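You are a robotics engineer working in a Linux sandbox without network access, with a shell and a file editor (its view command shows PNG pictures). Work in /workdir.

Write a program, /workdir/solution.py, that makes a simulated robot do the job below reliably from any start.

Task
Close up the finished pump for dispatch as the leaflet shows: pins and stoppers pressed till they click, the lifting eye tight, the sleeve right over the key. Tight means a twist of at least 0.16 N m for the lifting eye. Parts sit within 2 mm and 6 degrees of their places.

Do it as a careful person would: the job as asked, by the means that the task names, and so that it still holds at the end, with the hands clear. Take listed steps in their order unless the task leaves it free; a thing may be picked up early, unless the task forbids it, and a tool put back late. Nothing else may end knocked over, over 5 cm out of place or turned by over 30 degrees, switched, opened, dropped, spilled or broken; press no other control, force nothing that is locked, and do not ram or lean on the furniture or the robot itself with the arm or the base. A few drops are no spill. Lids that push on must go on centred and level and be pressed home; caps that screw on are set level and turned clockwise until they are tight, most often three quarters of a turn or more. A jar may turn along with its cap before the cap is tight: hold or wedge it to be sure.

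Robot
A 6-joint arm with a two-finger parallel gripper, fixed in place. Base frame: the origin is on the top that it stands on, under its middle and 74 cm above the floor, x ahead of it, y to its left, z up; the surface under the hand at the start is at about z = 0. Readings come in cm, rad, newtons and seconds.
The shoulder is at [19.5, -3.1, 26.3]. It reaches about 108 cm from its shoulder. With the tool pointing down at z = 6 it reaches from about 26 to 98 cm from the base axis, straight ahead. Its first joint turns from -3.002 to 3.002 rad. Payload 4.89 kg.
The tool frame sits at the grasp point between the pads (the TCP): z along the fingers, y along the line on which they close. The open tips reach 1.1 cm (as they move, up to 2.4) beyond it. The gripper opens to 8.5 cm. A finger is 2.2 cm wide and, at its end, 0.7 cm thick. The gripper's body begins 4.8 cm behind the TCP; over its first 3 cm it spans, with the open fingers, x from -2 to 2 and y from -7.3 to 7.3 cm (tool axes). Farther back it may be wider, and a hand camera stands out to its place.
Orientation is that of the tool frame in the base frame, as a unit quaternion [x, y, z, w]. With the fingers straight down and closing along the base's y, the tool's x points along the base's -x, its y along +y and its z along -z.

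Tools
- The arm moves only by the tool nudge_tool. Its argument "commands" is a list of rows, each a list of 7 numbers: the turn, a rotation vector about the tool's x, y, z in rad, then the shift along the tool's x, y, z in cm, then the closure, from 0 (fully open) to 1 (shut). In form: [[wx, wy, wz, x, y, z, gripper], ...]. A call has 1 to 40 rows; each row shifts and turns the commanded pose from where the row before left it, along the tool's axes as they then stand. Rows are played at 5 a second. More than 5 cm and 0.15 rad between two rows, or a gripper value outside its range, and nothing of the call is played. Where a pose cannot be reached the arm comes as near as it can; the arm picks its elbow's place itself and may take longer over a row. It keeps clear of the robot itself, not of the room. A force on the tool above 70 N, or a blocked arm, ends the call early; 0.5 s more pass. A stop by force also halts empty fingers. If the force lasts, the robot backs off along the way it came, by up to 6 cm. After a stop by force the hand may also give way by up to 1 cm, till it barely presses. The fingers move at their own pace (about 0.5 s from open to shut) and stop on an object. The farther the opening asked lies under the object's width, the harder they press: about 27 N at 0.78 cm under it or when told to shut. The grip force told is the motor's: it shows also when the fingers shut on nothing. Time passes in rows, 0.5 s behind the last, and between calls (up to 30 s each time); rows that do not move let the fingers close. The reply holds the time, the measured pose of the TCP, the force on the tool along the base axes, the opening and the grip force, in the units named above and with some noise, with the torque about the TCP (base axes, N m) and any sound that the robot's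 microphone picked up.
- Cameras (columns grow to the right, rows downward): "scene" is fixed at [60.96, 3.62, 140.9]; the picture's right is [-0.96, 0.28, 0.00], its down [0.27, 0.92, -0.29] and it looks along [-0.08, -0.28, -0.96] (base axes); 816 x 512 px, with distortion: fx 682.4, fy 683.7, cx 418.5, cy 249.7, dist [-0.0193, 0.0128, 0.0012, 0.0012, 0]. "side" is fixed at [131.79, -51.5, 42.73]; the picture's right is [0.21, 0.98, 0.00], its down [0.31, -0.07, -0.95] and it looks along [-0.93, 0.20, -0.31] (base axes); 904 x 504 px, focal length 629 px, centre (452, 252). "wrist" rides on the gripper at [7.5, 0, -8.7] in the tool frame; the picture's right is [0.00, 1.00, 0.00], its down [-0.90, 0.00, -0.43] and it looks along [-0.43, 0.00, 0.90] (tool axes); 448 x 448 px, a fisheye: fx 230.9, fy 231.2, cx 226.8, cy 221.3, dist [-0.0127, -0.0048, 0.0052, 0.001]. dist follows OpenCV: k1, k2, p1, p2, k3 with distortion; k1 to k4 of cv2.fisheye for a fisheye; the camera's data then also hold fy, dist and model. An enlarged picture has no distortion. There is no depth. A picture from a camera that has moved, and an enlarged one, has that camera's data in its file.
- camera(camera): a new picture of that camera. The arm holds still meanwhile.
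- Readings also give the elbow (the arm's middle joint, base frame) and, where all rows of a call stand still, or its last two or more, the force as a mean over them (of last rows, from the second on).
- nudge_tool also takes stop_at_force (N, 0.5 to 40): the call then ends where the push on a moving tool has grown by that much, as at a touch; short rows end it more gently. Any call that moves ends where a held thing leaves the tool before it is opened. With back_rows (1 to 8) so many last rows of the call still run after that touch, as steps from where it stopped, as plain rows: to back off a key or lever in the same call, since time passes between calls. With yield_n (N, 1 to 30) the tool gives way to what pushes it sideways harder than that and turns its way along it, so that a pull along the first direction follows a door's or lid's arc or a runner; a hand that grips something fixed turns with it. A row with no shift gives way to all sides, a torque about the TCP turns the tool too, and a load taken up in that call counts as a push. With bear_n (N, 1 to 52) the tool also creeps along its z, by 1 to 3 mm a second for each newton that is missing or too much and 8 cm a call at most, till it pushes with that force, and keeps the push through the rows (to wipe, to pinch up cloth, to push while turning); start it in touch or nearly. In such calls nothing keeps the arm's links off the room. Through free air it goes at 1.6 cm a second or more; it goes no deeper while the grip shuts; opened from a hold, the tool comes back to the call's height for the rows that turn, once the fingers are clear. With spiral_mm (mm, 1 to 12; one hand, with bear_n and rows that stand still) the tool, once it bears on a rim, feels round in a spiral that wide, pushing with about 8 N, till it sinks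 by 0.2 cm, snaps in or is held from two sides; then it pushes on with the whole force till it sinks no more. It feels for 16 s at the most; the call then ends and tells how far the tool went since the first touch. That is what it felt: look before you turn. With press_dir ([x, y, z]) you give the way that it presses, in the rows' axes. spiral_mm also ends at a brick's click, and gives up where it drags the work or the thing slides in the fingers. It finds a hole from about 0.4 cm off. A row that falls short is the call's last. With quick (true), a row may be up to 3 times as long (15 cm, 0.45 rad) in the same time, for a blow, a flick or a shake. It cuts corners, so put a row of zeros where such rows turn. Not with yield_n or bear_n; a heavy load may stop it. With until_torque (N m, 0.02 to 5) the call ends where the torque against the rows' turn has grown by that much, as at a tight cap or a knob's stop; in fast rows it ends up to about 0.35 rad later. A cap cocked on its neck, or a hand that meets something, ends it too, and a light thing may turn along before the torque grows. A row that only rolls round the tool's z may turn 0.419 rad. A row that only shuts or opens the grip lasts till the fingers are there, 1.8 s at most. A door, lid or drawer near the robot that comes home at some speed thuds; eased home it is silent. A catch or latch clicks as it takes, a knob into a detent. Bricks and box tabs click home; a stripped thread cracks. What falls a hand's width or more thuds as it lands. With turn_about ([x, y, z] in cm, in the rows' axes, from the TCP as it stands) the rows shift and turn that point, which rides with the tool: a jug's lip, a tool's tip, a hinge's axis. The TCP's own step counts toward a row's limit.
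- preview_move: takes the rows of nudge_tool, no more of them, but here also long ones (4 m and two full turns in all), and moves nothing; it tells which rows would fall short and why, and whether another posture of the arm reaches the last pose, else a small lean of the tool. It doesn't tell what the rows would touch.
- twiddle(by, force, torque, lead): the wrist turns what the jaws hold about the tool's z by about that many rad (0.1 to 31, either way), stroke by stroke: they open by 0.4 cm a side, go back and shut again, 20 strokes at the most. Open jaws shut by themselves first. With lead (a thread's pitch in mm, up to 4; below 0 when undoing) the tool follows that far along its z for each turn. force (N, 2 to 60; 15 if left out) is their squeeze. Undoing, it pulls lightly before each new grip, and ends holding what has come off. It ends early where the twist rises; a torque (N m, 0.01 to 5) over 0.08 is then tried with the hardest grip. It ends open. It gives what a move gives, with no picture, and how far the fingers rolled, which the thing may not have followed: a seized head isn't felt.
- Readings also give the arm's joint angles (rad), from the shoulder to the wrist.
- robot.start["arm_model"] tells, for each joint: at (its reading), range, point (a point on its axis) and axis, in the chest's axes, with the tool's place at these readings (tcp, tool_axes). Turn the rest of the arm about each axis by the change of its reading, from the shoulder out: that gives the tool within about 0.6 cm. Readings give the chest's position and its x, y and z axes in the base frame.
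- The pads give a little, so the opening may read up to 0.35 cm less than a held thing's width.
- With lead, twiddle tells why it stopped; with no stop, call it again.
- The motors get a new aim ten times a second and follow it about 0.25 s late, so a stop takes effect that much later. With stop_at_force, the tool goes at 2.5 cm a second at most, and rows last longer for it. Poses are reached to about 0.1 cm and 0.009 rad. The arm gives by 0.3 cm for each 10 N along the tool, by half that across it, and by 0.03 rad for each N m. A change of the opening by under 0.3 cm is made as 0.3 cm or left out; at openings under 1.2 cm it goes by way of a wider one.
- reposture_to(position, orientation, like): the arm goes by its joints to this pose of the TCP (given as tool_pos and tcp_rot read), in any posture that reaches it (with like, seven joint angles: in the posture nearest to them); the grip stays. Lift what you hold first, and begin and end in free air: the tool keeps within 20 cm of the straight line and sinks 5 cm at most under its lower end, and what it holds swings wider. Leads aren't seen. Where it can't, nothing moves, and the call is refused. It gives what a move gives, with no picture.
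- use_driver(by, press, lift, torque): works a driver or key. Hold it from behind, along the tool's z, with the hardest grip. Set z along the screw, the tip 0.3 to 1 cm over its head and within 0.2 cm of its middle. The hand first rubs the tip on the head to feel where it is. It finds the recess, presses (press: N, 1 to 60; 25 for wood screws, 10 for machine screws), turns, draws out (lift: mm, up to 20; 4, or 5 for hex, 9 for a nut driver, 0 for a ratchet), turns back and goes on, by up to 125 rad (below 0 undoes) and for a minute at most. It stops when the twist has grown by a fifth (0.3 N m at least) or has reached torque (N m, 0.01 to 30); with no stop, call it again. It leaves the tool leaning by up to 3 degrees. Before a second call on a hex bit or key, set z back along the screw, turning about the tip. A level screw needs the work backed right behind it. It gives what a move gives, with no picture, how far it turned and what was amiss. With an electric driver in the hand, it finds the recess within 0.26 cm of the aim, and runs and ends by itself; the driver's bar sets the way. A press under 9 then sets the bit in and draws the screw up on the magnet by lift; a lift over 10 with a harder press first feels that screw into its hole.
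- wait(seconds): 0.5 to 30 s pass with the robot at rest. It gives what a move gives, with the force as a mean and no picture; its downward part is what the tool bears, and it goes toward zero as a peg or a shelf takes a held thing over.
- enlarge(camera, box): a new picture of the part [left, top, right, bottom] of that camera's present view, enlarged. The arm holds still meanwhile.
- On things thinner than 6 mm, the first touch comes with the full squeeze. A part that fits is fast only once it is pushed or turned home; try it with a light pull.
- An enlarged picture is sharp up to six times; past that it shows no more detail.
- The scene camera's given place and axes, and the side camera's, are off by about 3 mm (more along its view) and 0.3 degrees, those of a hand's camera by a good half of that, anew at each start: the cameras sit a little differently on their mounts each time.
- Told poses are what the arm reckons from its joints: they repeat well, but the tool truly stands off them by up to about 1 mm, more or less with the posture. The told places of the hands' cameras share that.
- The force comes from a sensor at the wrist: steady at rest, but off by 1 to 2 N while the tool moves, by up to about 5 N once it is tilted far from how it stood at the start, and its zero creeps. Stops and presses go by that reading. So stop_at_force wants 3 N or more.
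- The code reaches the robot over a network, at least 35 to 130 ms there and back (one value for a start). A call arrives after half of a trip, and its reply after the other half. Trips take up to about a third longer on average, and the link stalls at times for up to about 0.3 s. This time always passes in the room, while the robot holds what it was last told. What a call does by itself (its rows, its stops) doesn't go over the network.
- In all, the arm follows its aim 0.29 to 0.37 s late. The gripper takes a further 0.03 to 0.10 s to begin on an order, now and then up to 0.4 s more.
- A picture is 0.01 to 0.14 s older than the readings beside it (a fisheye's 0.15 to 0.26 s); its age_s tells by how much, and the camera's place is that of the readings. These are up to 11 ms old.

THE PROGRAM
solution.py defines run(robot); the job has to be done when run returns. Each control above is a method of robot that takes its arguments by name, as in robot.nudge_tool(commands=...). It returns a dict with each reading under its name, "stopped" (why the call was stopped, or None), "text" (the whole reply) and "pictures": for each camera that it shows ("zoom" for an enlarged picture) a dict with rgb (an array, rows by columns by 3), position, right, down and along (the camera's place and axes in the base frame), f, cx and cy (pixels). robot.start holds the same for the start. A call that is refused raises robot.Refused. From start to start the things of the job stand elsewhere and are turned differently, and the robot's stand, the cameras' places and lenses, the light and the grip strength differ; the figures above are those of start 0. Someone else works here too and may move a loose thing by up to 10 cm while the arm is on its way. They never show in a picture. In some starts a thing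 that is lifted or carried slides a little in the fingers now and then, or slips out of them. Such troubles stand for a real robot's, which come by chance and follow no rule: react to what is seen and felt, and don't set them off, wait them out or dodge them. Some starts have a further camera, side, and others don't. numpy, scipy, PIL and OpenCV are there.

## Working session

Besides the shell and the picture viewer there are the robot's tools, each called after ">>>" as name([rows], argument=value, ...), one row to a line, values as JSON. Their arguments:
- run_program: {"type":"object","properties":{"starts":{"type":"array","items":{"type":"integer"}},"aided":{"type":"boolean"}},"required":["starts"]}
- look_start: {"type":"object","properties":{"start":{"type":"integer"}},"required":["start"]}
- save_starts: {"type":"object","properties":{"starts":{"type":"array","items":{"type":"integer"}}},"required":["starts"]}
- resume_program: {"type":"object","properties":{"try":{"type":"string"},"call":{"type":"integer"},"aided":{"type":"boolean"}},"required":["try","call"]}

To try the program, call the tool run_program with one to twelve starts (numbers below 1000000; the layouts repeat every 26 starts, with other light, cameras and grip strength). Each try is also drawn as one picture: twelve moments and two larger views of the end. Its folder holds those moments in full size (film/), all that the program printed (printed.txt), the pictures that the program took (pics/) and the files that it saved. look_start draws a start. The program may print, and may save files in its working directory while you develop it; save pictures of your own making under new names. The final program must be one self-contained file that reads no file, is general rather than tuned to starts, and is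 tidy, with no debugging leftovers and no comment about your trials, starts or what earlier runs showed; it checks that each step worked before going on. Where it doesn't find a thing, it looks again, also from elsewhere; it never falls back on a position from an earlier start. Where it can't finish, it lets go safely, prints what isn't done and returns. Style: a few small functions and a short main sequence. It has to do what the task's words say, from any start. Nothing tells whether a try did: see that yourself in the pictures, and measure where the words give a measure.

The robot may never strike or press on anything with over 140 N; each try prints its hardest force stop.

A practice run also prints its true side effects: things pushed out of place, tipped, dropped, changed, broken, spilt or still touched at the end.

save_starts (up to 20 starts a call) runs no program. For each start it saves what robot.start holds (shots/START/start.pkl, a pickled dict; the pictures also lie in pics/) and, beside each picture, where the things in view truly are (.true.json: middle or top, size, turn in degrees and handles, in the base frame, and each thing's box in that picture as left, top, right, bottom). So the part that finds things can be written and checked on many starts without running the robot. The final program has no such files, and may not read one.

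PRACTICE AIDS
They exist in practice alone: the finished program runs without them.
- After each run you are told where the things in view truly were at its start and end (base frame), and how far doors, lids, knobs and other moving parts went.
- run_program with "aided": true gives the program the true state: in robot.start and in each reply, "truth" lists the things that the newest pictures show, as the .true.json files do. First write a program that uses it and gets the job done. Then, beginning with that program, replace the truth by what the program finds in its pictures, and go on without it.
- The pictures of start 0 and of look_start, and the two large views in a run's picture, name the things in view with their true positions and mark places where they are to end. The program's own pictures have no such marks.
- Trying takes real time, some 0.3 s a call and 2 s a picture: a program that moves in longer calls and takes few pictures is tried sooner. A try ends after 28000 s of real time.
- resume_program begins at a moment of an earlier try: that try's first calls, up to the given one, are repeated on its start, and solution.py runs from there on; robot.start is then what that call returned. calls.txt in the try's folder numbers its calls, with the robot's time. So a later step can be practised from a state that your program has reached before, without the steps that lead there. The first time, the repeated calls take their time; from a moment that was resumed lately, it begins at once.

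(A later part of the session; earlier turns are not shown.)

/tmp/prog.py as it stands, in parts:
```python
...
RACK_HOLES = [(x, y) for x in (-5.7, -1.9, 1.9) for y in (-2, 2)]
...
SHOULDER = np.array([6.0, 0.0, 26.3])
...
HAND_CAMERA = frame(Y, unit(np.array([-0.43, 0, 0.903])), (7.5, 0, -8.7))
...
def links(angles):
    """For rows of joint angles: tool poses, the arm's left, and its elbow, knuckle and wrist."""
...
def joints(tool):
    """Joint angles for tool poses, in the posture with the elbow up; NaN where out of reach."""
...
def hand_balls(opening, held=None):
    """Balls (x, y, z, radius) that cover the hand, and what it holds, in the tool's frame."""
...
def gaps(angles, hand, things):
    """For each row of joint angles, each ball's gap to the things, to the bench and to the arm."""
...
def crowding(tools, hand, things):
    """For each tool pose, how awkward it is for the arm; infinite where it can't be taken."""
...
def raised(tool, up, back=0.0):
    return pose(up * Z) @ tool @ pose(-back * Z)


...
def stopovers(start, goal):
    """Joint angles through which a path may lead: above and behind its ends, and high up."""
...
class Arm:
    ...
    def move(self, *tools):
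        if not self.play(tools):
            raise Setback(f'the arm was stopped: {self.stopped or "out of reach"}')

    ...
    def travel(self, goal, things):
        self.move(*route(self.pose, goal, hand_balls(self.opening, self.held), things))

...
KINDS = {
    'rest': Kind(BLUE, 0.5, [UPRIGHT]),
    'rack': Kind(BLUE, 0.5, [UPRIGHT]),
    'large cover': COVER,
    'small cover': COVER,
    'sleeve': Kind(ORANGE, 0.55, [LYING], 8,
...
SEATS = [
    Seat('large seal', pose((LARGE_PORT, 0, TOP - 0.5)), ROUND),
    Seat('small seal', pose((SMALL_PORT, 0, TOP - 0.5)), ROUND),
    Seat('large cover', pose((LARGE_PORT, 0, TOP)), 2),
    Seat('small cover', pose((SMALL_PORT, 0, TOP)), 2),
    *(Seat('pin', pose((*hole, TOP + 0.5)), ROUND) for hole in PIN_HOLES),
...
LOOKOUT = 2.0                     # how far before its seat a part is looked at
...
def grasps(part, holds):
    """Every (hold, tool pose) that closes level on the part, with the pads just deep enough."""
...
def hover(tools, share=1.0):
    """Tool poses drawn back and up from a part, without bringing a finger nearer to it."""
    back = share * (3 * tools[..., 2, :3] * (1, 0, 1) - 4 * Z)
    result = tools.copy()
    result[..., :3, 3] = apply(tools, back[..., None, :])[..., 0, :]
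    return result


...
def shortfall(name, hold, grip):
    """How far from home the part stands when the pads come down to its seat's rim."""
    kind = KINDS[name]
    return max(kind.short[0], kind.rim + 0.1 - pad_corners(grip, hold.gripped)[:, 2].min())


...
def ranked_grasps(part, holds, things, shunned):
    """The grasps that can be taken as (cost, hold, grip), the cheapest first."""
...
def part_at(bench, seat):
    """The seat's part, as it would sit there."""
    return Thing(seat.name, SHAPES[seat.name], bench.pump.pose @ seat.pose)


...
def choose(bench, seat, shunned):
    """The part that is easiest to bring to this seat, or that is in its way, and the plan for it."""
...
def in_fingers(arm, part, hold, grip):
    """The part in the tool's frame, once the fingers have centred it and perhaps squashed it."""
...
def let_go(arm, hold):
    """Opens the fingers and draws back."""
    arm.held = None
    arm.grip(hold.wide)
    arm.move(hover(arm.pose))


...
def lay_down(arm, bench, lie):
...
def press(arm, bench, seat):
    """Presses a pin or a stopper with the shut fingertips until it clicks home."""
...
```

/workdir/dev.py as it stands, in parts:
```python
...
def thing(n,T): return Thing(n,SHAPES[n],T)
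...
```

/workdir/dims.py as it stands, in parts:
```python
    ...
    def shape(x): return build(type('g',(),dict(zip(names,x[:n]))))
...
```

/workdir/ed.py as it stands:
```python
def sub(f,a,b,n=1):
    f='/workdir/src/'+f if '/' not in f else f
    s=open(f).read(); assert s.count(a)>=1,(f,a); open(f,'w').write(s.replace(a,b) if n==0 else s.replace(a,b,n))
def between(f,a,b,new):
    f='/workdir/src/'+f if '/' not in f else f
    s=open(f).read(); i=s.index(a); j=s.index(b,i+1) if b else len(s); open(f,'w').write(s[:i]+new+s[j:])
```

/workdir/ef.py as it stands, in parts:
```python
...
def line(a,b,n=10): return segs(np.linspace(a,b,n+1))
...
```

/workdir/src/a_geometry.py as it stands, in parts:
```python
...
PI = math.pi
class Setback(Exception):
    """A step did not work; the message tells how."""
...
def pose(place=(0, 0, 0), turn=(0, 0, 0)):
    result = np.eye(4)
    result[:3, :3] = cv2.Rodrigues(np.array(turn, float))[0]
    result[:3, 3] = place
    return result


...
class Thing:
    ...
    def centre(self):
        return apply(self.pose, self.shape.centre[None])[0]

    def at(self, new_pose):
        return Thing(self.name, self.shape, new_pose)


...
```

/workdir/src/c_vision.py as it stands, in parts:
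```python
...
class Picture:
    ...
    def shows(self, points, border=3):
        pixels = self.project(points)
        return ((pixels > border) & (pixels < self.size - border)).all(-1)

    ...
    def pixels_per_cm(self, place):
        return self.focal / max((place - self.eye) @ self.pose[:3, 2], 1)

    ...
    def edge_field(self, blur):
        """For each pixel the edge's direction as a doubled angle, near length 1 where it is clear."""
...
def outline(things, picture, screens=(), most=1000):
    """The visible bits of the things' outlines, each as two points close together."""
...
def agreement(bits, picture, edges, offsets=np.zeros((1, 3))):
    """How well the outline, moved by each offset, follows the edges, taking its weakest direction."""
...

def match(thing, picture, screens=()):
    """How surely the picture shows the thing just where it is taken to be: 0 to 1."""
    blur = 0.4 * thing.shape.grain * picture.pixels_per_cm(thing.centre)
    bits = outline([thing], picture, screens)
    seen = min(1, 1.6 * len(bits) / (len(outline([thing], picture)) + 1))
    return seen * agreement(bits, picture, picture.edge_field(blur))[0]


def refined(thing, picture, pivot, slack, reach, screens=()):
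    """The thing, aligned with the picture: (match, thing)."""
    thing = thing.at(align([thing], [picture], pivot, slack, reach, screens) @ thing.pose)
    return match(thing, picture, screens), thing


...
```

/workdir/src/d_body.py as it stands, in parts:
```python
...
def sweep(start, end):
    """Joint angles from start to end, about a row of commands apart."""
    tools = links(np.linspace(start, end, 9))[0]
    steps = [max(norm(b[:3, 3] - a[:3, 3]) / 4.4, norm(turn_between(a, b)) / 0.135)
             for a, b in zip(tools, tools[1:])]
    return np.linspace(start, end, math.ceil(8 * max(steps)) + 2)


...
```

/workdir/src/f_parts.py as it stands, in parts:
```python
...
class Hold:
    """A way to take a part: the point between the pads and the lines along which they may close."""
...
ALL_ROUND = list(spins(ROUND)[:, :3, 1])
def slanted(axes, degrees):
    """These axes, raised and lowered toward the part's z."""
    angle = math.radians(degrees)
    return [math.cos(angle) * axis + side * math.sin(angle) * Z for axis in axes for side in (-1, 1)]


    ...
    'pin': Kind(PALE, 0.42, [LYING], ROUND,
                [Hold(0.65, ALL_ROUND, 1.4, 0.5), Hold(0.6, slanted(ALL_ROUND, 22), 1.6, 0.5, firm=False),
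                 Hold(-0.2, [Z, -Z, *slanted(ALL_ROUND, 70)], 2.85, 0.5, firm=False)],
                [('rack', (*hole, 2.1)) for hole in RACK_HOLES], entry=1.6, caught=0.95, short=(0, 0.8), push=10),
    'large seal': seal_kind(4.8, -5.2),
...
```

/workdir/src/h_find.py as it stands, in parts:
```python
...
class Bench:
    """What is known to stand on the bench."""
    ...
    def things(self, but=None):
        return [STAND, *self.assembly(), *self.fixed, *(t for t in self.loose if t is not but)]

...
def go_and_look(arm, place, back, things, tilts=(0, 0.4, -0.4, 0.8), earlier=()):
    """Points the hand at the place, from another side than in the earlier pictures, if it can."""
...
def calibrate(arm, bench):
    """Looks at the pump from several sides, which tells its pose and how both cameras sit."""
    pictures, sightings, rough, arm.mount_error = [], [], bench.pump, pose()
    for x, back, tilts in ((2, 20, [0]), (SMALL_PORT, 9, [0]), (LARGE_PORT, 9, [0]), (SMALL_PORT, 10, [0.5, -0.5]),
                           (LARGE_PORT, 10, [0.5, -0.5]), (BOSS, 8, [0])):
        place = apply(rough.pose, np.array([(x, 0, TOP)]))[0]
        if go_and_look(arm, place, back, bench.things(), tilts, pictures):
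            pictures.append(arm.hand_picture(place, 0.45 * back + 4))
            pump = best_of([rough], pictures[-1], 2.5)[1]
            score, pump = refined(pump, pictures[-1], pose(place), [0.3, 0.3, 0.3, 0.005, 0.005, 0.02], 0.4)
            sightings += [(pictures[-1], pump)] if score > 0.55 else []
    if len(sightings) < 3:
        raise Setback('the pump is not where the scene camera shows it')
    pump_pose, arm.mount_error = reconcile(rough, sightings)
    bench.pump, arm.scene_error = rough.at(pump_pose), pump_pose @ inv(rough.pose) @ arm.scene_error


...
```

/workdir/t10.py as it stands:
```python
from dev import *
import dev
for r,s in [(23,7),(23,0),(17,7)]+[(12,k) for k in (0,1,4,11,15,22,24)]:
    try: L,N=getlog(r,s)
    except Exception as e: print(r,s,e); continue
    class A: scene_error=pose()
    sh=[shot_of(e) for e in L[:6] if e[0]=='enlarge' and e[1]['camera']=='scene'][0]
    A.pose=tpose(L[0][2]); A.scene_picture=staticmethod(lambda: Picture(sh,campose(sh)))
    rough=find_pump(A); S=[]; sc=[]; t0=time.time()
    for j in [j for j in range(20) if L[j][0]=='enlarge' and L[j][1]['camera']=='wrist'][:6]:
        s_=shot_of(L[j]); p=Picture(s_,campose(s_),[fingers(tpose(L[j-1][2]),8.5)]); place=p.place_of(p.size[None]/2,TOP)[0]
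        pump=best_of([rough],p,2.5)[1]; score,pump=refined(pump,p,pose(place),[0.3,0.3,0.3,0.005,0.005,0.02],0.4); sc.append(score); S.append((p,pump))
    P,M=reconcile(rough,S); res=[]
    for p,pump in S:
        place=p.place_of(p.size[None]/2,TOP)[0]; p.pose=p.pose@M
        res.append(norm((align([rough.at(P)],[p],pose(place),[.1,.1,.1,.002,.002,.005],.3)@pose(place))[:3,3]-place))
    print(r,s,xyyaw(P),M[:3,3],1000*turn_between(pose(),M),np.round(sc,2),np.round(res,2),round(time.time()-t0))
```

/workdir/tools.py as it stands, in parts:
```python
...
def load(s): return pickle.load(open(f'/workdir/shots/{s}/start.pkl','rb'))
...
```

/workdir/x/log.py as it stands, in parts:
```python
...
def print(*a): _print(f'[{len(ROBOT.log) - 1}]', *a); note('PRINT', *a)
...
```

```bash
cd /workdir && python - <<'E'
from ed import *
between('c_vision.py',"def match(","def refined(",'''def match(thing, picture, screens=()):
    """How surely the picture shows the thing just where it is taken to be: 0 to 1."""
    blur = 0.4 * thing.shape.grain * picture.pixels_per_cm(thing.centre)
    bits, unscreened = (b[picture.shows(b[:, 0])] for b in (outline([thing], picture, s) for s in (screens, ())))
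    seen = min(1, 1.6 * len(bits) / (len(unscreened) + 1))
    return seen * agreement(bits, picture, picture.edge_field(blur))[0]


''')
E
export OPENBLAS_NUM_THREADS=1; python t10.py | cut -c60-; cat lay.py; python t8.py "range(26)"
```

```text
 2.24  -0.523  4.8  ] [0.91 0.65 0.89 0.52 0.79 0.78] [0.03 0.06 0.06 0.05 0.04 0.06] 2
3] [-1.269 -2.435  5.085] [0.93 0.77 0.93 0.72 0.84 0.85] [0.01 0.04 0.04 0.02 0.01 0.06] 2
 6.305 -4.23   5.349] [0.89 0.79 0.89 0.86 0.73 0.85] [0.02 0.03 0.03 0.02 0.03 0.05] 2
6] [-2.922 -2.396  2.738] [0.91 0.74 0.8 ] [0.02 0.02 0.02] 1
 1.522 -1.392 -3.868] [0.9  0.81 0.88] [0.01 0.02 0.01] 1
6] [-2.724  0.78   3.604] [0.9  0.76 0.81] [0.02 0.01 0.01] 1
55] [-3.076 -4.544 -2.339] [0.89 0.76 0.9 ] [0.01 0.04 0.02] 1
[-1.48  -3.795 -3.183] [0.88 0.75 0.89] [0.01 0.01 0.02] 1
[-1.602 -1.922  0.255] [0.91 0.82 0.9 ] [0.01 0.01 0.01] 1
[-0.163 -1.246 -1.037] [0.87 0.8  0.84] [0.03 0.04 0.03] 1
from dev import *
F=pickle.load(open('fix.pkl','rb'))
NM={'large port seal':'large seal','small port seal':'small seal','large port cover':'large cover','small port cover':'small cover','shaft key':'key','shaft sleeve':'sleeve','push pin':'pin','dust stopper':'stopper','lifting eye':'eye'}
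def from_truth(t):
    n=NM[t['name']]; y=math.radians(t['yaw']); ti=math.radians(t['tilt']); sh=SHAPES[n]
    if n=='sleeve': R=pose(turn=(y+PI)*Z)@pose(turn=LYING)
    elif ti>.5: R=pose(turn=(y-PI/2)*Z)@pose(turn=ti*Y)
    elif n=='eye': R=pose(turn=(y-PI/2)*Z)
    else: R=pose(turn=y*Z)
    return thing(n,pose(np.array(t['centre'])-apply(R,sh.centre[None])[0])@R)
def layout(s):
    T={}
    for c in('scene','side','wrist'):
        for t in truth(s,c):
            if t['name'] in NM: T[(t['name'],tuple(t['centre']))]=t
    parts=[from_truth(t) for t in T.values()]
    for p in parts:
        if abs(p.pose[2,2])<.5: p.pose=pose(-apply(p.pose,p.shape.corners)[:,2].min()*Z)@p.pose
    k=[p for p in parts if p.name=='key'][0]; rest=thing('rest',k.pose@pose((-6.2,0,0))); rest.pose[2,3]=0
    pump=thing('pump',F[s][0].copy()); pump.pose[2,3]=0; lf=thing('leaflet',F[s][1].copy()); lf.pose[2,3]=0
    p=pic(load(s)['pictures']['scene']); C=[]
    for sp in spots(p,SHAPES['rack'],BLUE,2):
        if norm(sp-pump.centre)<40 and norm(sp-rest.centre)>8:
            t=search([thing('rack',pose(sp*[1,1,0])@r) for r in spins(90)],p,3); m,_=align([t],[p],pose(t.centre),[1,1,.01,0,0,.05],.5); t=t.at(m@t.pose); C.append((match(t,p),t))
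    rack=max(C,key=lambda c:c[0])[1]
    up=[q for q in parts if q.name in('pin','eye') and q.pose[2,2]>.9]
    if up:
        H=apply(rack.pose,np.array([(*h,2.1) for h in RACK_HOLES+[(5.7,0),(5.7,2),(5.7,-2),(-5.7,0)]])); d=up[0].pose[:3,3]-H; rack.pose=pose(d[norm(d,axis=1).argmin()]*[1,1,0])@rack.pose
    return pump,lf,rest,rack,parts
if __name__=='__main__':
    out={s:[(t.name,t.pose) for t in (lambda a:[*a[:4],*a[4]])(layout(s))] for s in range(26)}
    pickle.dump(out,open('lay.pkl','wb')); print([len(v) for v in out.values()])
0 lse 1.1(0,0) sse 1.8(30,30) lco 0.3(0,0) sco 0.3(0,0) ppi 0.5(15,15) ppi 0.9(30,30) ppi 1.0(30,30) ppi 2.6(15,75) ppi 6.3(15,75) PIN NONE r30 g61 sst 0.4(0,0) sst 1.3(15,15) eey 4.4(45,58) kke 0.3(0,0) ssl 1.9(0,45) 6s
1 lse 1.2(0,0) sse 1.6(30,30) lco 1.1(30,30) sco 0.5(15,15) ppi 0.3(0,0) ppi 4.4(15,75) ppi 2.7(0,90) PIN NONE r80 g12 PIN NONE r69 g29 PIN NONE r66 g47 sst 0.3(0,0) sst 0.3(0,0) eey 2.5(38,64) kke 0.5(0,0) SLEEVE NONE r25 g11 5s
2 lse 1.3(15,15) sse 1.8(38,38) lco 0.3(0,0) sco 0.3(0,0) ppi 0.5(15,15) ppi 0.6(15,15) ppi 0.6(15,15) ppi 0.7(15,15) ppi 6.2(15,75) PIN NONE r37 g46 sst 0.3(0,0) sst 0.5(15,15) EYE NONE r24 g18 kke 0.3(0,0) ssl 4.4(0,0) 6s
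3 lse 1.3(15,15) sse 1.6(30,30) lco 0.9(30,30) sco 0.3(0,0) ppi 0.3(0,0) ppi 3.9(15,75) ppi 2.2(15,75) ppi 4.7(15,75) ppi 3.0(15,75) PIN NONE r93 g35 sst 0.3(0,0) sst 0.3(0,0) eey 2.4(45,58) kke 0.4(0,0) ssl 3.8(0,45) 5s
4 lse 1.1(0,0) sse 1.8(30,30) lco 0.3(0,0) sco 0.3(0,0) ppi 0.5(15,15) ppi 0.6(15,15) ppi 14.1(15,105) PIN NONE r37 g8 PIN NONE r20 g8 PIN NONE r24 g23 sst 0.6(15,15) sst 0.7(15,15) EYE NONE r15 g9 kke 0.3(0,0) ssl 3.5(15,15) 4s
5 lse 1.1(0,0) sse 1.6(30,30) lco 1.3(38,38) sco 0.5(15,15) ppi 0.3(0,0) ppi 0.3(0,0) ppi 0.3(0,0) ppi 0.3(0,0) ppi 2.1(15,75) ppi 3.0(15,75) sst 0.3(0,0) sst 0.3(0,0) EYE NONE r93 g32 kke 0.5(0,0) SLEEVE NONE r29 g13 6s
6 lse 1.1(0,0) sse 1.5(30,30) lco 0.6(15,15) sco 0.5(15,15) ppi 0.3(0,0) ppi 0.3(0,0) ppi 2.2(15,75) ppi 4.3(15,75) ppi 8.8(15,105) PIN NONE r89 g36 sst 0.3(0,0) sst 0.3(0,0) EYE NONE r95 g28 kke 0.4(0,0) ssl 2.4(0,45) 6s
7 lse 1.3(15,15) sse 1.6(30,30) lco 0.7(15,15) sco 0.3(0,0) ppi 0.3(0,0) ppi 0.3(0,0) ppi 2.2(15,75) ppi 3.7(15,75) ppi 2.1(15,75) PIN NONE r59 g30 sst 0.3(0,0) sst 0.4(15,15) eey 0.7(0,0) kke 0.5(0,0) ssl 5.3(0,45) 5s
8 lse 1.2(0,0) sse 1.6(30,30) lco 0.6(15,15) sco 0.5(15,15) ppi 0.3(0,0) ppi 0.3(0,0) ppi 2.2(15,75) ppi 6.1(15,75) ppi 2.2(15,75) ppi 3.0(15,75) sst 0.3(0,0) sst 0.3(0,0) EYE NONE r91 g55 kke 0.4(0,0) ssl 1.8(0,45) 6s
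9 lse 1.1(0,0) sse 1.6(30,30) lco 1.1(30,30) sco 0.5(15,15) ppi 0.3(0,0) ppi 0.3(0,0) ppi 0.3(0,0) ppi 4.2(15,75) ppi 8.2(15,105) PIN NONE r95 g26 sst 0.3(0,0) sst 0.3(0,0) EYE NONE r96 g19 kke 0.4(0,0) ssl 1.8(0,45) 5s
10 lse 1.3(0,0) sse 1.6(30,30) lco 1.6(45,45) sco 0.7(15,15) ppi 0.3(0,0) ppi 3.1(15,75) ppi 2.2(15,75) ppi 4.6(15,75) ppi 4.1(0,90) PIN NONE r62 g30 sst 0.3(0,0) sst 0.3(0,0) eey 2.9(38,64) kke 0.6(0,0) SLEEVE NONE r27 g8 7s
11 lse 1.3(15,15) sse 1.8(30,30) lco 0.5(15,15) sco 0.3(0,0) ppi 0.5(15,15) ppi 4.3(15,75) ppi 8.4(15,75) ppi 3.8(0,90) PIN NONE r45 g59 PIN NONE r16 g16 sst 0.5(15,15) sst 0.5(0,0) eey 3.3(38,64) kke 0.4(0,0) SLEEVE NONE r78 g5 4s
12 lse 1.2(0,0) sse 1.7(30,30) lco 0.4(0,0) sco 0.3(0,0) ppi 0.7(15,15) ppi 2.2(15,75) ppi 4.3(15,75) ppi 3.2(15,75) ppi 4.8(15,75) PIN NONE r38 g55 sst 0.5(15,15) sst 0.6(15,15) eey 1.5(30,30) kke 1.9(30,30) ssl 1.8(0,45) 5s
13 lse 1.2(0,0) sse 1.6(30,30) lco 0.6(15,15) sco 0.5(15,15) ppi 0.3(0,0) ppi 0.3(0,0) ppi 2.2(15,75) PIN NONE r84 g72 ppi 3.6(0,90) PIN NONE r103 g12 sst 0.4(0,0) sst 0.4(15,15) EYE NONE r96 g22 kke 0.4(0,0) ssl 1.9(0,45) 5s
14 lse 1.1(0,0) sse 1.5(30,30) lco 0.7(15,15) sco 0.5(15,15) ppi 0.3(0,0) ppi 3.2(15,75) ppi 2.2(15,75) ppi 4.3(15,75) ppi 2.7(0,90) PIN NONE r100 g13 sst 0.3(0,0) sst 0.5(15,15) EYE NONE r95 g14 kke 0.6(0,0) ssl 3.7(38,56) 5s
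15 lse 1.1(0,0) sse 1.6(30,30) lco 0.5(15,15) sco 0.6(15,15) ppi 2.2(15,75) ppi 3.2(15,75) ppi 2.2(15,75) PIN NONE r88 g26 ppi 8.5(15,105) PIN NONE r74 g20 sst 0.3(0,0) sst 0.3(0,0) EYE NONE r98 g20 kke 0.4(0,0) ssl 3.0(38,56) 5s
16 lse 1.2(0,0) sse 1.6(30,30) lco 1.6(45,45) sco 0.7(15,15) ppi 0.3(0,0) PIN NONE r73 g89 ppi 2.2(15,75) ppi 5.7(15,75) ppi 2.3(15,75) PIN NONE r94 g32 sst 0.3(0,0) sst 0.3(0,0) EYE NONE r94 g38 kke 0.4(0,0) ssl 3.0(0,45) 6s
17 lse 1.2(0,0) sse 1.6(30,30) lco 1.1(30,30) sco 0.5(15,15) ppi 0.3(0,0) ppi 0.3(0,0) ppi 0.4(15,15) PIN NONE r73 g81 PIN NONE r92 g20 PIN NONE r100 g11 sst 0.3(0,0) sst 0.3(0,0) EYE NONE r96 g20 kke 0.4(0,0) SLEEVE NONE r25 g18 5s
18 lse 1.1(0,0) sse 1.5(30,30) lco 1.4(38,38) sco 0.5(15,15) ppi 2.2(15,75) ppi 3.3(15,75) ppi 2.2(15,75) ppi 4.5(15,75) ppi 2.2(15,75) ppi 4.5(15,75) sst 0.3(0,0) sst 0.3(0,0) eey 2.7(30,72) kke 0.6(0,0) ssl 2.2(0,45) 5s
19 lse 1.1(0,0) sse 1.6(30,30) lco 0.9(30,30) sco 0.5(15,15) ppi 0.3(0,0) ppi 0.3(0,0) ppi 2.2(15,75) ppi 4.2(15,75) ppi 2.7(0,90) PIN NONE r98 g20 sst 0.3(0,0) sst 0.3(0,0) EYE NONE r94 g12 kke 0.4(0,0) ssl 1.8(0,45) 5s
20 lse 1.3(15,15) sse 1.8(30,30) lco 0.3(0,0) sco 0.3(0,0) ppi 3.7(15,75) ppi 2.6(15,75) ppi 4.7(15,75) ppi 2.7(15,75) PIN NONE r35 g23 PIN NONE r37 g29 sst 0.4(0,0) sst 0.5(15,15) EYE NONE r21 g12 kke 1.4(15,15) ssl 3.2(0,45) 5s
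21 lse 1.1(0,0) sse 1.8(30,30) lco 0.5(15,15) sco 0.3(0,0) ppi 0.9(30,30) ppi 0.9(30,30) ppi 5.4(15,75) ppi 12.4(15,75) ppi 4.1(15,75) PIN NONE r45 g37 sst 0.5(15,15) sst 0.9(30,30) eey 1.6(30,30) kke 0.5(15,15) ssl 1.8(0,45) 6s
22 lse 1.1(0,0) sse 1.6(30,30) lco 0.8(15,15) sco 0.5(15,15) ppi 0.3(0,0) ppi 0.3(0,0) ppi 0.3(0,0) ppi 4.5(15,75) PIN NONE r87 g20 PIN NONE r94 g12 sst 0.3(0,0) sst 0.4(15,15) EYE NONE r99 g12 kke 0.4(0,0) ssl 3.0(38,56) 4s
23 lse 1.1(0,0) sse 1.6(30,30) lco 1.0(30,30) sco 0.5(15,15) ppi 0.3(0,0) PIN NONE r82 g82 ppi 2.2(15,75) PIN NONE r79 g42 PIN NONE r73 g7 PIN NONE r95 g20 sst 0.3(0,0) sst 0.4(15,15) eey 3.1(30,72) kke 0.4(0,0) ssl 7.4(15,15) 4s
24 lse 1.3(15,15) sse 1.6(30,30) lco 1.1(30,30) sco 0.4(0,0) ppi 2.2(15,75) ppi 2.8(15,75) ppi 2.2(15,75) ppi 2.7(15,75) ppi 3.1(0,90) PIN NONE r69 g55 sst 0.3(0,0) sst 0.3(0,0) EYE NONE r89 g65 kke 0.6(0,0) ssl 4.5(0,45) 6s
25 lse 1.1(0,0) sse 1.6(30,30) lco 0.5(15,15) sco 0.6(15,15) ppi 2.7(15,75) ppi 4.6(15,75) ppi 8.3(15,105) ppi 11.9(15,75) PIN NONE r99 g18 PIN NONE r98 g19 sst 0.3(0,0) sst 0.4(15,15) EYE NONE r103 g8 kke 0.4(0,0) ssl 2.0(0,45) 4s
```

```bash
cd /workdir && sed -i 's/if score > 0.55 else \[\]/if score > 0.4 else []/' src/h_find.py && cat > t11.py <<'E'
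"""dry run of the planner: t11.py 'range(26)' """
from dev import *
LAY=pickle.load(open('lay.pkl','rb'))
def tilt(T): return round(math.degrees(math.acos(np.clip(-T[2,2],-1,1))))
class Mock(Arm):
    def __init__(s):
        s.pose=s.aim=links(np.array([[0,0,1.5,1.5,PI/2,0]]))[0][0]; s.opening=8.5; s.held=s.hold=None; s.rows=0; s.force=0; s.stopped=None; s.clicks=0
    def play(s,tools,step=4.6,**o):
        if np.isnan(joints(tools)).any(): return False
        s.pose=s.aim=tools[-1]; s.rows+=len(tools); return True
    def grip(s,o): s.opening=max(o,0)
    def is_holding(s): return s.held is not None
def make(s):
    A=[thing(*a) for a in LAY[s]]; return Bench(A[0],[A[1]],A[2:],[],[t.centre[:2] for t in A[2:]])
def dry(s,verbose=False):
    bench=make(s); arm=Mock(); line=[]; t0=time.time()
    for seat in SEATS:
        tag=seat.name[0]+seat.name.split()[-1][:2]; t1=time.time()
        try:
            for k in range(3):
                part,plan=choose(bench,seat,[]); r=norm(part.centre[:2]-SHOULDER[:2])
                if plan.cost>5 or not plan.seated or k: line.append(f"{tag}{'' if plan.seated else '>'}{plan.cost:.1f}(w{plan.hold.width},{tilt(part.pose@plan.grip)},{tilt(plan.goal@plan.grip)})")
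                arm.grip(plan.hold.wide); arm.travel(hover(part.pose@plan.grip),bench.things()); arm.move(part.pose@plan.grip); arm.grip(plan.hold.gripped)
                arm.held,arm.hold=in_fingers(arm,part,plan.hold,plan.grip),plan.hold; bench.loose.remove(part); arm.move(raised(arm.pose,3.5))
                if plan.seated: break
                lay_down(arm,bench,plan.goal)
            else: raise Setback('loops')
            arm.travel(plan.goal@pose((KINDS[seat.name].entry+LOOKOUT)*Z)@plan.grip,bench.things())
            arm.move(plan.goal@pose(shortfall(seat.name,plan.hold,plan.grip)*Z)@plan.grip); let_go(arm,plan.hold)
            if seat.name in('pin','stopper'):
                arm.feel=lambda goal,f,step=0.1: (arm.move(raised(goal,1.18)),1.18)[1]
                press(arm,bench,seat); del arm.feel
                if tilt(arm.pose): line.append(f'press-tilt{tilt(arm.pose)}')
            home=part_at(bench,seat); pics=[]
            for _ in range(2):
                if not go_and_look(arm,home.centre,6+home.shape.radius,[*bench.things(),home],earlier=pics): line.append(tag+'NOVIEW')
                class P: eye=(arm.pose@HAND_CAMERA)[:3,3]
                pics.append(P)
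            if seat.name=='eye':
                tool=next(t for _,t in grasps(home,KINDS['eye'].holds[:1])); c=crowding(tool@pose(turn=-joints(tool)[0,5]*Z)@np.array([pose(turn=a*Z) for a in np.linspace(-PI/2,PI/2,9)]),hand_balls(5.2),bench.things())
                if c.max()>3: line.append(f'SCREW{c.max():.1f}')
        except Setback as e:
            c=[p for p in bench.loose if p.name==seat.name]; arm.held=None
            line.append(f"**{seat.name}: {e} {[(round(norm(p.centre[:2]-SHOULDER[:2])),len(ranked_grasps(p,KINDS[p.name].holds,bench.things(but=p),()))) for p in c]}**")
            arm.pose=Mock().pose
            if c and 'had' in str(e): bench.loose.remove(c[0])
        bench.fitted.append(thing(seat.name,seat.pose))
    print(s,' '.join(line),f'{time.time()-t0:.0f}s',flush=True)
if __name__=='__main__':
    for s in eval(sys.argv[1]): dry(s)
E
export OPENBLAS_NUM_THREADS=1; (timeout 560 python t11.py "range(0,26,2)" > v/o1 2>&1 &); timeout 560 python t11.py "range(1,26,2)" > v/o2 2>&1; sleep 10; cat v/o1 v/o2 | sort -n
```

```text
0 ppi6.3(w1.4,15,75) **pin: no pin is to be had [(30, 61)]** 21s
1 ppi>6.8(w2.85,30,0) ppi2.8(w1.4,15,75) ppi>6.7(w2.85,15,15) ppi2.8(w1.4,15,75) ppi>11.4(w2.85,15,15) ppi2.8(w1.4,15,75) ssl>5.8(w6.3,30,15) ssl1.9(w5,0,45) **sleeve: there is no clear way []** 17s
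2 ppi6.2(w1.4,15,75) **pin: no pin is to be had [(37, 46)]** eey>7.7(w5.3,30,30) eey2.6(w3.8,38,64) 16s
3 ppi>6.2(w2.85,15,0) ppi2.9(w1.4,15,75) **sleeve: there is no clear way []** 10s
4 ppi>9.4(w2.85,30,30) ppi5.4(w1.4,15,75) ppi>16.9(w2.85,38,38) ppi12.4(w1.4,15,75) ppi>8.6(w1.4,15,15) ppi3.7(w1.4,15,75) **pin: no pin is to be had [(37, 8)]** eey>7.6(w5.3,45,45) eey2.4(w3.8,45,57) 31s
5 eey>5.8(w3.8,15,15) eey2.4(w3.8,45,57) ssl>5.5(w6.3,15,15) ssl1.8(w5,0,45) **sleeve: there is no clear way []** 12s
6 ppi>5.5(w2.85,0,0) ppi2.1(w1.4,15,75) ppi>7.2(w1.4,15,15) ppi3.7(w1.4,15,75) eey>6.0(w3.8,15,15) eey2.5(w3.8,38,64) 15s
7 ppi>6.5(w2.85,15,0) ppi3.1(w1.4,15,75) ssl5.3(w5,0,45) 10s
8 ppi6.1(w1.4,15,75) eey>5.7(w3.8,15,15) eey2.2(w3.8,45,57) **sleeve: there is no clear way []** 10s
9 ppi>5.5(w1.6,0,0) ppi2.1(w1.4,15,75) ppi>7.2(w2.85,15,0) ppi3.8(w1.4,15,75) eey>5.7(w3.8,15,15) eey2.2(w3.8,53,49) **sleeve: there is no clear way []** 15s
10 ppi>6.4(w1.4,15,15) ppi2.9(w1.4,15,75) ssl>5.9(w5,30,30) ssl1.8(w5,0,45) **sleeve: there is no clear way []** 13s
11 ppi8.4(w1.4,15,75) ppi>6.6(w1.4,0,0) ppi3.3(w1.4,15,75) **pin: no pin is to be had [(16, 16)]** ssl>6.8(w6.3,0,0) ssl3.5(w5,15,15) 26s
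12 ppi>5.7(w1.4,15,15) ppi2.2(w1.4,15,75) 10s
13 **pin: no pin is to be had [(84, 72), (103, 12), (82, 63)]** ppi>6.7(w2.85,38,7) ppi2.9(w1.4,15,75) eey>5.7(w5.3,15,15) eey2.2(w3.8,53,49) **sleeve: there is no clear way []** 44s
14 ppi>7.8(w2.85,30,30) ppi3.9(w1.4,15,75) eey>5.8(w5.3,15,15) eey2.3(w3.8,45,57) 11s
15 ppi>7.5(w2.85,0,0) ppi4.1(w1.4,15,75) ppi>5.6(w2.85,15,5) ppi2.2(w1.4,15,75) ppi>7.3(w2.85,15,5) ppi3.8(w1.4,15,75) eey>6.4(w3.8,30,30) eey2.4(w3.8,45,57) 21s
16 **pin: no pin is to be had [(73, 89), (79, 42), (94, 32), (70, 81), (80, 59)]** ppi5.7(w1.4,15,75) ppi>12.3(w2.85,30,0) ppi6.0(w1.4,15,75) eey>5.7(w5.3,15,15) eey2.2(w3.8,53,49) 71s
17 **pin: no pin is to be had [(73, 81), (92, 20), (100, 11)]** ppi>6.0(w1.4,30,30) ppi2.2(w1.4,15,75) ppi>11.0(w2.85,15,5) ppi3.6(w1.4,15,75) eey>5.9(w3.8,15,15) eey2.3(w3.8,45,57) ssl>5.5(w6.3,30,15) ssl1.8(w5,0,45) **sleeve: there is no clear way []** 46s
18  9s
19 ppi>7.7(w2.85,30,30) ppi3.9(w1.4,15,75) eey>5.9(w5.3,15,15) eey2.5(w3.8,38,64) **sleeve: there is no clear way []** 12s
20 ppi>8.6(w1.6,45,45) ppi3.6(w1.4,15,75) ppi>7.4(w1.6,45,45) ppi2.3(w1.4,15,75) eey>7.9(w5.3,53,53) eey2.5(w3.8,38,64) 12s
21 ppi5.4(w1.4,15,75) ppi12.4(w1.4,15,75) **pin: no pin is to be had [(45, 37)]** 26s
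22 ppi>5.6(w2.85,15,0) ppi2.2(w1.4,15,75) ppi>7.9(w1.6,30,30) ppi3.9(w1.4,15,75) eey>6.4(w5.3,30,30) eey2.4(w3.8,45,57) 15s
23 **pin: no pin is to be had [(82, 82), (87, 62), (79, 42), (73, 7), (95, 20)]** ppi>8.8(w2.85,0,0) ppi5.5(w1.4,15,75) ppi>5.6(w2.85,15,5) ppi2.2(w1.4,15,75) ppi>11.3(w2.85,38,38) ppi7.0(w1.4,15,75) ssl>6.1(w5,38,38) ssl1.9(w5,0,45) **sleeve: there is no clear way []** 67s
24 ppi>5.8(w2.85,0,0) ppi2.5(w1.4,15,75) eey>5.6(w5.3,0,0) eey2.3(w3.8,45,57) 14s
25 ppi>5.6(w2.85,0,0) ppi2.3(w1.4,15,75) ppi>8.5(w2.85,0,0) ppi5.2(w1.4,15,75) ppi>6.1(w2.85,30,30) ppi2.3(w1.4,15,75) ppi>6.9(w1.6,30,30) ppi3.0(w1.4,15,75) eey>7.4(w5.3,38,38) eey3.2(w3.8,38,64) 24s
```

```bash
cd /workdir && python - <<'E'
from ed import *
sub('f_parts.py',"""                [Hold(0.65, ALL_ROUND, 1.4, 0.5), Hold(0.6, slanted(ALL_ROUND, 22), 1.6, 0.5, firm=False),
                 Hold(-0.2, [Z, -Z, *slanted(ALL_ROUND, 70)], 2.85, 0.5, firm=False)],
                [('rack', (*hole, 2.1)) for hole in RACK_HOLES], entry=1.6, caught=0.95, short=(0, 0.8), push=10),""",
"""                [Hold(0.65, ALL_ROUND, 1.4, 0.5), Hold(0.9, ALL_ROUND, 1.4, 0.5, risk=1),
                 Hold(0.6, slanted(ALL_ROUND, 22), 1.6, 0.5, risk=1, firm=False),
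                 Hold(-0.2, [Z, -Z, *slanted(ALL_ROUND, 70)], 2.85, 0.5, firm=False)],
                [('rack', (*hole, 2.1)) for hole in RACK_HOLES], entry=1.6, caught=0.95, short=(0, 0.85), push=10),""")
sub('/workdir/t11.py',"            c=[p for p","            import traceback; where=[f.name+str(f.lineno) for f in traceback.extract_tb(e.__traceback__)][:2]; line.append(str(where))\n            c=[p for p")
E
export OPENBLAS_NUM_THREADS=1; (timeout 560 python t11.py "[0,2,4,11,13,3]" > v/o1 2>&1 &); timeout 560 python t11.py "[16,17,21,23]" > v/o2 2>&1; sleep 20; cat v/o1 v/o2 | sort -n
```

```text
0 ppi6.3(w1.4,15,75) ppi>6.6(w1.4,15,15) ppi3.0(w1.4,30,60) 16s
2 ppi>6.5(w1.4,0,0) ppi2.9(w1.4,38,52) eey>7.7(w5.3,30,30) eey2.6(w3.8,38,64) 17s
4 ppi>7.0(w2.85,30,30) ppi3.1(w1.4,38,52) ppi>7.4(w2.85,38,38) ppi3.0(w1.4,38,52) ppi>8.0(w1.4,15,15) ppi3.0(w1.4,38,52) ppi>8.3(w2.85,15,5) ppi2.9(w1.4,38,52) eey>7.6(w5.3,45,45) eey2.4(w3.8,45,57) 46s
11 ppi>6.4(w1.4,0,0) ppi3.0(w1.4,38,52) ppi>7.2(w2.85,38,8) ppi2.9(w1.4,38,52) ssl>6.8(w6.3,0,0) ssl3.5(w5,15,15) 22s
16 ppi>8.5(w2.85,30,0) ppi2.1(w1.4,60,30) eey>5.7(w5.3,15,15) eey2.2(w3.8,53,49) 19s
17 ppi>9.6(w2.85,15,5) ppi2.0(w1.4,60,30) eey>5.9(w3.8,15,15) eey2.3(w3.8,45,57) ssl>5.5(w6.3,30,15) ssl1.8(w5,0,45) ['dry28', 'travel726'] **sleeve: there is no clear way []** 18s
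21 ppi>6.2(w2.85,15,5) ppi2.8(w1.4,45,45) 17s
23 ppi>6.1(w2.85,0,0) ppi2.6(w1.4,60,30) ppi>5.6(w2.85,15,5) ppi2.2(w1.4,15,75) ppi>6.6(w2.85,38,38) ppi2.3(w1.4,60,30) ssl>6.1(w5,38,38) ssl1.9(w5,0,45) ['dry28', 'travel726'] **sleeve: there is no clear way []** 28s
```

```bash
cd /workdir && cat v/o1 | tail -2; cat > /tmp/d.py <<'E'
import sys; sys.path.insert(0,'/workdir')
from t11 import *
bench=make(3); arm=Mock(); seat=SEATS[-1]
for s in SEATS[:-1]: bench.fitted.append(thing(s.name,s.pose))
bench.loose=[t for t in bench.loose if t.name in('sleeve','rack','rest')]
part,plan=choose(bench,seat,[]); print(plan.cost,plan.seated)
arm.pose=raised(part.pose@plan.grip,3.5); held=part.at(inv(plan.grip)); bench.loose.remove(part)
goal=plan.goal@pose(7.9*Z)@plan.grip
nodes=stopovers(arm.pose,goal); H=hand_balls(5,held)
print(nodes[:2]); G=gaps(nodes,H,bench.things()); print(np.column_stack([g.min(1) for g in G]+[g.argmin(1) for g in G]+[nodes]), len(H))
E
OPENBLAS_NUM_THREADS=1 python /tmp/d.py
```

```text
4 ppi>7.0(w2.85,30,30) ppi3.1(w1.4,38,52) ppi>7.4(w2.85,38,38) ppi3.0(w1.4,38,52) ppi>8.0(w1.4,15,15) ppi3.0(w1.4,38,52) ppi>8.3(w2.85,15,5) ppi2.9(w1.4,38,52) eey>7.6(w5.3,45,45) eey2.4(w3.8,45,57) 46s
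11 ppi>6.4(w1.4,0,0) ppi3.0(w1.4,38,52) ppi>7.2(w2.85,38,8) ppi2.9(w1.4,38,52) ssl>6.8(w6.3,0,0) ssl3.5(w5,15,15) 22s
3.7985676668405906 True
[[-0.74   0.098  2.731  2.829  1.571  2.75 ]
 [-0.733  0.299  2.528  2.239  1.016 -0.902]]
[[  2.      3.3     2.98  129.    118.     43.     -0.74    0.098   2.731   2.829   1.571   2.75 ]
 [  2.      2.946   5.643 129.     51.     41.     -0.733   0.299   2.528   2.239   1.016  -0.902]
 [  2.      7.3     4.556 129.    118.     43.     -0.74   -0.107   2.69    2.584   1.571   2.75 ]
 [  2.      9.3     5.542 129.    118.     46.     -0.74   -0.193   2.664   2.471   1.571   2.75 ]
 [  2.     12.3     6.363 129.    118.     40.     -0.74   -0.3     2.617   2.317   1.571   2.75 ]
 [  2.     21.3     6.363 129.    118.     40.     -0.74   -0.497   2.443   1.946   1.571   2.75 ]
 [  2.     19.3     6.363 129.    118.     40.     -0.74   -0.467   2.485   2.018   1.571   2.75 ]
 [  2.     19.3     6.363 129.    118.     40.     -0.74   -0.467   2.485   2.018   1.571   2.75 ]
 [  2.     31.3     6.363 129.    118.     40.     -0.74   -0.568   2.211   1.643   1.571   2.75 ]
 [  1.855   6.946   5.643 116.     51.     41.     -0.733   0.15    2.506   2.069   1.016  -0.902]
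 [  2.      7.188   5.71  129.     51.     41.     -0.822   0.168   2.452   1.988   1.067  -0.987]
 [  2.     11.946   5.643 129.     59.     41.     -0.733  -0.01    2.458   1.86    1.016  -0.902]
 [  2.     18.31    5.741 129.     51.     41.     -0.863  -0.091   2.293   1.554   1.091  -1.024]
 [  2.     18.946   5.643 129.     51.     41.     -0.733  -0.177   2.359   1.594   1.016  -0.902]
 [  2.     14.259   5.81  129.     51.     41.     -0.945   0.056   2.276   1.652   1.142  -1.096]
 [  2.     30.946   5.643 129.     51.     41.     -0.733  -0.324   2.125   1.213   1.016  -0.902]
 [  2.      8.664   6.217 129.    118.     41.     -0.739  -0.155   2.608   2.305   1.432   1.837]
 [  2.     15.664   6.217 129.    118.     41.     -0.739  -0.352   2.493   1.994   1.432   1.837]
 [  2.     25.664   6.217 129.    118.     41.     -0.739  -0.485   2.284   1.651   1.432   1.837]
 [  2.      7.706   6.019 129.    118.     41.     -0.737  -0.084   2.566   2.188   1.293   0.924]
 [  2.     14.706   6.019 129.    118.     41.     -0.737  -0.277   2.459   1.888   1.293   0.924]
 [  2.     24.706   6.019 129.    118.     41.     -0.737  -0.42    2.26    1.546   1.293   0.924]
 [  2.      8.017   5.826 129.    120.     41.     -0.735  -0.015   2.523   2.067   1.155   0.011]
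 [  2.     15.017   5.826 129.    120.     41.     -0.735  -0.205   2.425   1.779   1.155   0.011]
 [  2.     25.017   5.826 129.    120.     41.     -0.735  -0.355   2.235   1.439   1.155   0.011]
 [  2.     34.467   6.363 129.    141.     40.     -0.74    0.      1.65    1.65    1.571   2.75 ]
 [  2.     33.834   6.363 129.    141.     40.     -0.74    0.3     1.35    1.65    1.571   2.75 ]
 [  2.     34.467   6.363 129.    141.     40.     -0.737   0.      1.65    1.65    1.571   0.924]
 [  2.     33.834   6.363 129.    141.     40.     -0.737   0.3     1.35    1.65    1.571   0.924]
 [  2.     34.467   6.363 129.    141.     40.     -0.733   0.      1.65    1.65    1.571  -0.902]
 [  2.     33.834   6.363 129.    141.     40.     -0.733   0.3     1.35    1.65    1.571  -0.902]] 122
```

```bash
cd /workdir && python - <<'E'
from ed import *
between('d_body.py',"def route(",None,'''def clear_order(nodes, hand, things, needed):
    """The shortest chain of joint angles from the first node to the second that keeps these gaps."""
    lengths = 0.1 + norm((nodes[:, None] - nodes) * (1.3, 1.5, 1, 0.6, 0.6, 0.3), axis=2)
    checked = set()
    while (before := shortest_path(lengths, indices=0, return_predecessors=True)[1])[1] >= 0:
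        order = [1]
        while order[0]:
            order.insert(0, before[order[0]])
        unchecked = set(zip(order, order[1:])) - checked
        if not unchecked:
            return nodes[order]
        for a, b in unchecked:
            angles = np.linspace(nodes[a], nodes[b], 2 * len(sweep(nodes[a], nodes[b])))
            if all(gap.min() > least for gap, least in zip(gaps(angles, hand, things), needed)):
                checked.add((a, b))
            else:
                lengths[a, b] = lengths[b, a] = 0
    return None


def route(start, goal, hand, things):
    """Tool poses that lead from start to goal clear of everything."""
    nodes = stopovers(start, goal)
    if np.isnan(nodes).any():
        raise Setback('a place is out of reach')
    spare = np.column_stack([gap.min(1) for gap in gaps(nodes, hand, things)])
    for wanted in ((1.6, 5, 2), (0.6, 1, 0.5)):       # gaps to things, to the bench and to the arm
        needed = np.minimum(wanted, spare[:2].min(0) - 0.15)
        chain = clear_order(nodes[(spare > needed).all(1)], hand, things, needed)
        if chain is not None:
            return [tool for a, b in zip(chain, chain[1:]) for tool in links(sweep(a, b))[0]]
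    raise Setback('there is no clear way')
''')
E
export OPENBLAS_NUM_THREADS=1; timeout 560 python t11.py "range(0,26,2)" > v/o1 2>&1 & OPENBLAS_NUM_THREADS=1 timeout 560 python t11.py "range(1,26,2)" > v/o2 2>&1; wait; cat v/o1 v/o2 | sort -n
```

```text
0 ppi6.3(w1.4,15,75) ppi>6.6(w1.4,15,15) ppi3.0(w1.4,30,60) 18s
1 ppi>6.1(w2.85,30,0) ppi2.0(w1.4,60,30) ppi>11.4(w2.85,15,15) ppi2.8(w1.4,15,75) ssl>5.8(w6.3,30,15) ssl1.9(w5,0,45) 21s
2 ppi>6.5(w1.4,0,0) ppi2.9(w1.4,38,52) eey>7.7(w5.3,30,30) eey2.6(w3.8,38,64) 15s
3 ppi>5.6(w2.85,15,0) ppi2.2(w1.4,60,30) 16s
4 ppi>7.0(w2.85,30,30) ppi3.1(w1.4,38,52) ppi>7.4(w2.85,38,38) ppi3.0(w1.4,38,52) ppi>8.0(w1.4,15,15) ppi3.0(w1.4,38,52) ppi>8.3(w2.85,15,5) ppi2.9(w1.4,38,52) eey>7.6(w5.3,45,45) eey2.4(w3.8,45,57) 45s
5 eey>5.8(w3.8,15,15) eey2.4(w3.8,45,57) ssl>5.5(w6.3,15,15) ssl1.8(w5,0,45) 20s
6 ppi>5.5(w2.85,0,0) ppi2.1(w1.4,15,75) ppi>5.9(w1.4,15,15) ppi2.5(w1.4,60,30) eey>6.0(w3.8,15,15) eey2.5(w3.8,38,64) 26s
7 ppi>5.8(w2.85,15,15) ppi2.3(w1.4,60,30) ssl5.3(w5,0,45) 18s
8 eey>5.7(w3.8,15,15) eey2.2(w3.8,45,57) 16s
9 ppi>5.4(w2.85,0,0) ppi2.1(w1.4,60,30) ppi>5.5(w2.85,15,0) ppi2.1(w1.4,60,30) eey>5.7(w3.8,15,15) eey2.2(w3.8,53,49) 28s
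10 ppi>5.9(w1.4,15,15) ppi2.3(w1.4,60,30) ssl>5.9(w5,30,30) ssl1.8(w5,0,45) 21s
11 ppi>6.4(w1.4,0,0) ppi3.0(w1.4,38,52) ppi>7.2(w2.85,38,8) ppi2.9(w1.4,38,52) ssl>6.8(w6.3,0,0) ssl3.5(w5,15,15) 23s
12 ppi>5.7(w1.4,15,15) ppi2.2(w1.4,15,75) 16s
13 ppi>5.9(w2.85,38,8) ppi2.1(w1.4,60,30) eey>5.7(w5.3,15,15) eey2.2(w3.8,53,49) 19s
14 ppi>6.8(w2.85,30,30) ppi2.9(w1.4,60,30) eey>5.8(w5.3,15,15) eey2.3(w3.8,45,57) 16s
15 ppi>5.3(w2.85,0,0) ppi2.0(w1.4,60,30) ppi>5.5(w2.85,15,15) ppi2.0(w1.4,60,30) ppi>5.6(w2.85,15,5) ppi2.1(w1.4,60,30) eey>6.4(w3.8,30,30) eey2.4(w3.8,45,57) 38s
16 ppi>8.5(w2.85,30,0) ppi2.1(w1.4,60,30) eey>5.7(w5.3,15,15) eey2.2(w3.8,53,49) 19s
17 ppi>9.6(w2.85,15,5) ppi2.0(w1.4,60,30) eey>5.9(w3.8,15,15) eey2.3(w3.8,45,57) ssl>5.5(w6.3,30,15) ssl1.8(w5,0,45) 16s
18  10s
19 ppi>6.6(w2.85,30,30) ppi2.8(w1.4,38,52) eey>5.9(w5.3,15,15) eey2.5(w3.8,38,64) 14s
20 ppi>7.3(w1.4,15,15) ppi2.8(w1.4,60,30) ppi>8.4(w1.6,45,45) ppi2.3(w1.4,15,75) eey>7.9(w5.3,53,53) eey2.5(w3.8,38,64) 16s
21 ppi>6.2(w2.85,15,5) ppi2.8(w1.4,45,45) 13s
22 ppi>5.4(w2.85,15,0) ppi2.0(w1.4,60,30) ppi>6.6(w2.85,30,30) ppi2.1(w1.4,60,30) eey>6.4(w5.3,30,30) eey2.4(w3.8,45,57) 19s
23 ppi>6.1(w2.85,0,0) ppi2.6(w1.4,60,30) ppi>5.6(w2.85,15,5) ppi2.2(w1.4,15,75) ppi>6.6(w2.85,38,38) ppi2.3(w1.4,60,30) ssl>6.1(w5,38,38) ssl1.9(w5,0,45) 24s
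24 ppi>5.8(w2.85,0,0) ppi2.5(w1.4,15,75) eey>5.6(w5.3,0,0) eey2.3(w3.8,45,57) 18s
25 ppi>5.4(w2.85,0,0) ppi2.1(w1.4,60,30) ppi>6.3(w2.85,30,30) ppi2.3(w1.4,60,30) ppi>5.5(w2.85,0,0) ppi2.2(w1.4,15,75) ppi>6.7(w2.85,30,30) ppi2.9(w1.4,15,75) eey>7.4(w5.3,38,38) eey3.2(w3.8,38,64) 37s
```

```bash
cd /workdir && OPENBLAS_NUM_THREADS=1 python vw.py 23 0 'examine large seal,examine small seal,hand large seal,hand small seal' 3 560; cat dims.py | head -40
```

```text
from dev import *
import dev
def dimsfit(build,G,groups,reaches=(6,4,3,2,2,2),S={},zs=0.02):
    """groups: [(pose,[pictures],screens)]; fits named dimensions and each group's pose"""
    names=list(G); n=len(names); x=np.r_[list(G.values()),np.zeros(4*len(groups)+3*sum(len(g[1]) for g in groups))]; x0=x.copy()
    sig=np.r_[[S.get(k,.15) for k in names],[.3,.3,zs,.05]*len(groups),[.03]*(len(x)-n-4*len(groups))]
    def shape(x): return build(type('g',(),dict(zip(names,x[:n]))))
    def poses(x):
        k=n+4*len(groups)
        for i,(T,P,scr) in enumerate(groups):
            a=x[n+4*i:n+4*i+4]
            for p in P: yield p,pose(T[:3,3]+a[:3]+x[k:k+3],a[3]*Z)@pose(-T[:3,3])@T,scr; k+=3
    def bits(s,T,p):
        m=s.marks; pts,al=apply(T,m[:,:3]),m[:,3:6]@T[:3,:3].T; pts=pts+m[:,6:]*unit(np.cross(al,p.eye-pts)); return np.stack([pts-.01*al,pts+.01*al],1)
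    for reach in reaches:
        s=shape(x); vis=[(lambda b:~p.hidden(b.mean(1),[Thing('',s,T),*scr])&p.shows(b[:,0]))(bits(s,T,p)) for p,T,scr in poses(x)]
        def dr(x,s): return [p.project(bits(s,T,p)[v]) for (p,T,_),v in zip(poses(x),vis)]
        E,N,W=map(np.concatenate,zip(*[nearest_edges(cv2.GaussianBlur(p.rgb,(0,0),.8),d,reach) for (p,_,_),d in zip(poses(x),dr(x,s))]))
        res=lambda x,s:((np.concatenate(dr(x,s)).mean(1)-E)*N).sum(1)
        r=res(x,s); J=[]
        for i,d in enumerate(1e-5*np.eye(len(x))):
            s2=shape(x+d) if i<n else s
            J.append((res(x+d,s2)-r)/1e-5 if len(s2.marks)==len(s.marks) else 0*r)
        J=np.array(J).T; dx=0*x
        for it in range(8):
            w=W/(1+((r+J@dx)/max(.7,reach/(2+it)))**2)**2; H=J.T@(J*w[:,None])+np.diag(sig**-2.); dx=-np.linalg.solve(H,J.T@(w*r)+(x-x0)/sig**2)
        x=x+dx
    print('; '.join(f'{k} {a:.3f}({b:.3f})' for k,a,b in zip(names,x,np.sqrt(np.diag(inv(H))))),'res',np.median(abs((r+J@dx)[W>.5])).round(2))
    s=shape(x); return [draw(p,[Thing('',s,T)],scr,k=2.5*min(1.2,45/p.pixels_per_cm(T[:3,3])*4/s.radius/2),box=480) for p,T,scr in poses(x)]
def settle(n,T,P,scr=(),yaws=48,reach=1.0,shape=None):
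    sh=shape or SHAPES[n]; c=T[:3,3]*[1,1,0]
    t=search([Thing(n,sh,pose(c)@s@pose(-c)@T) for s in spins(yaws)],P[0],reach,scr)
    m,_=align([t],P,pose(t.centre),[.3,.3,.02,0,0,.1],.3,scr); return m@t.pose
```

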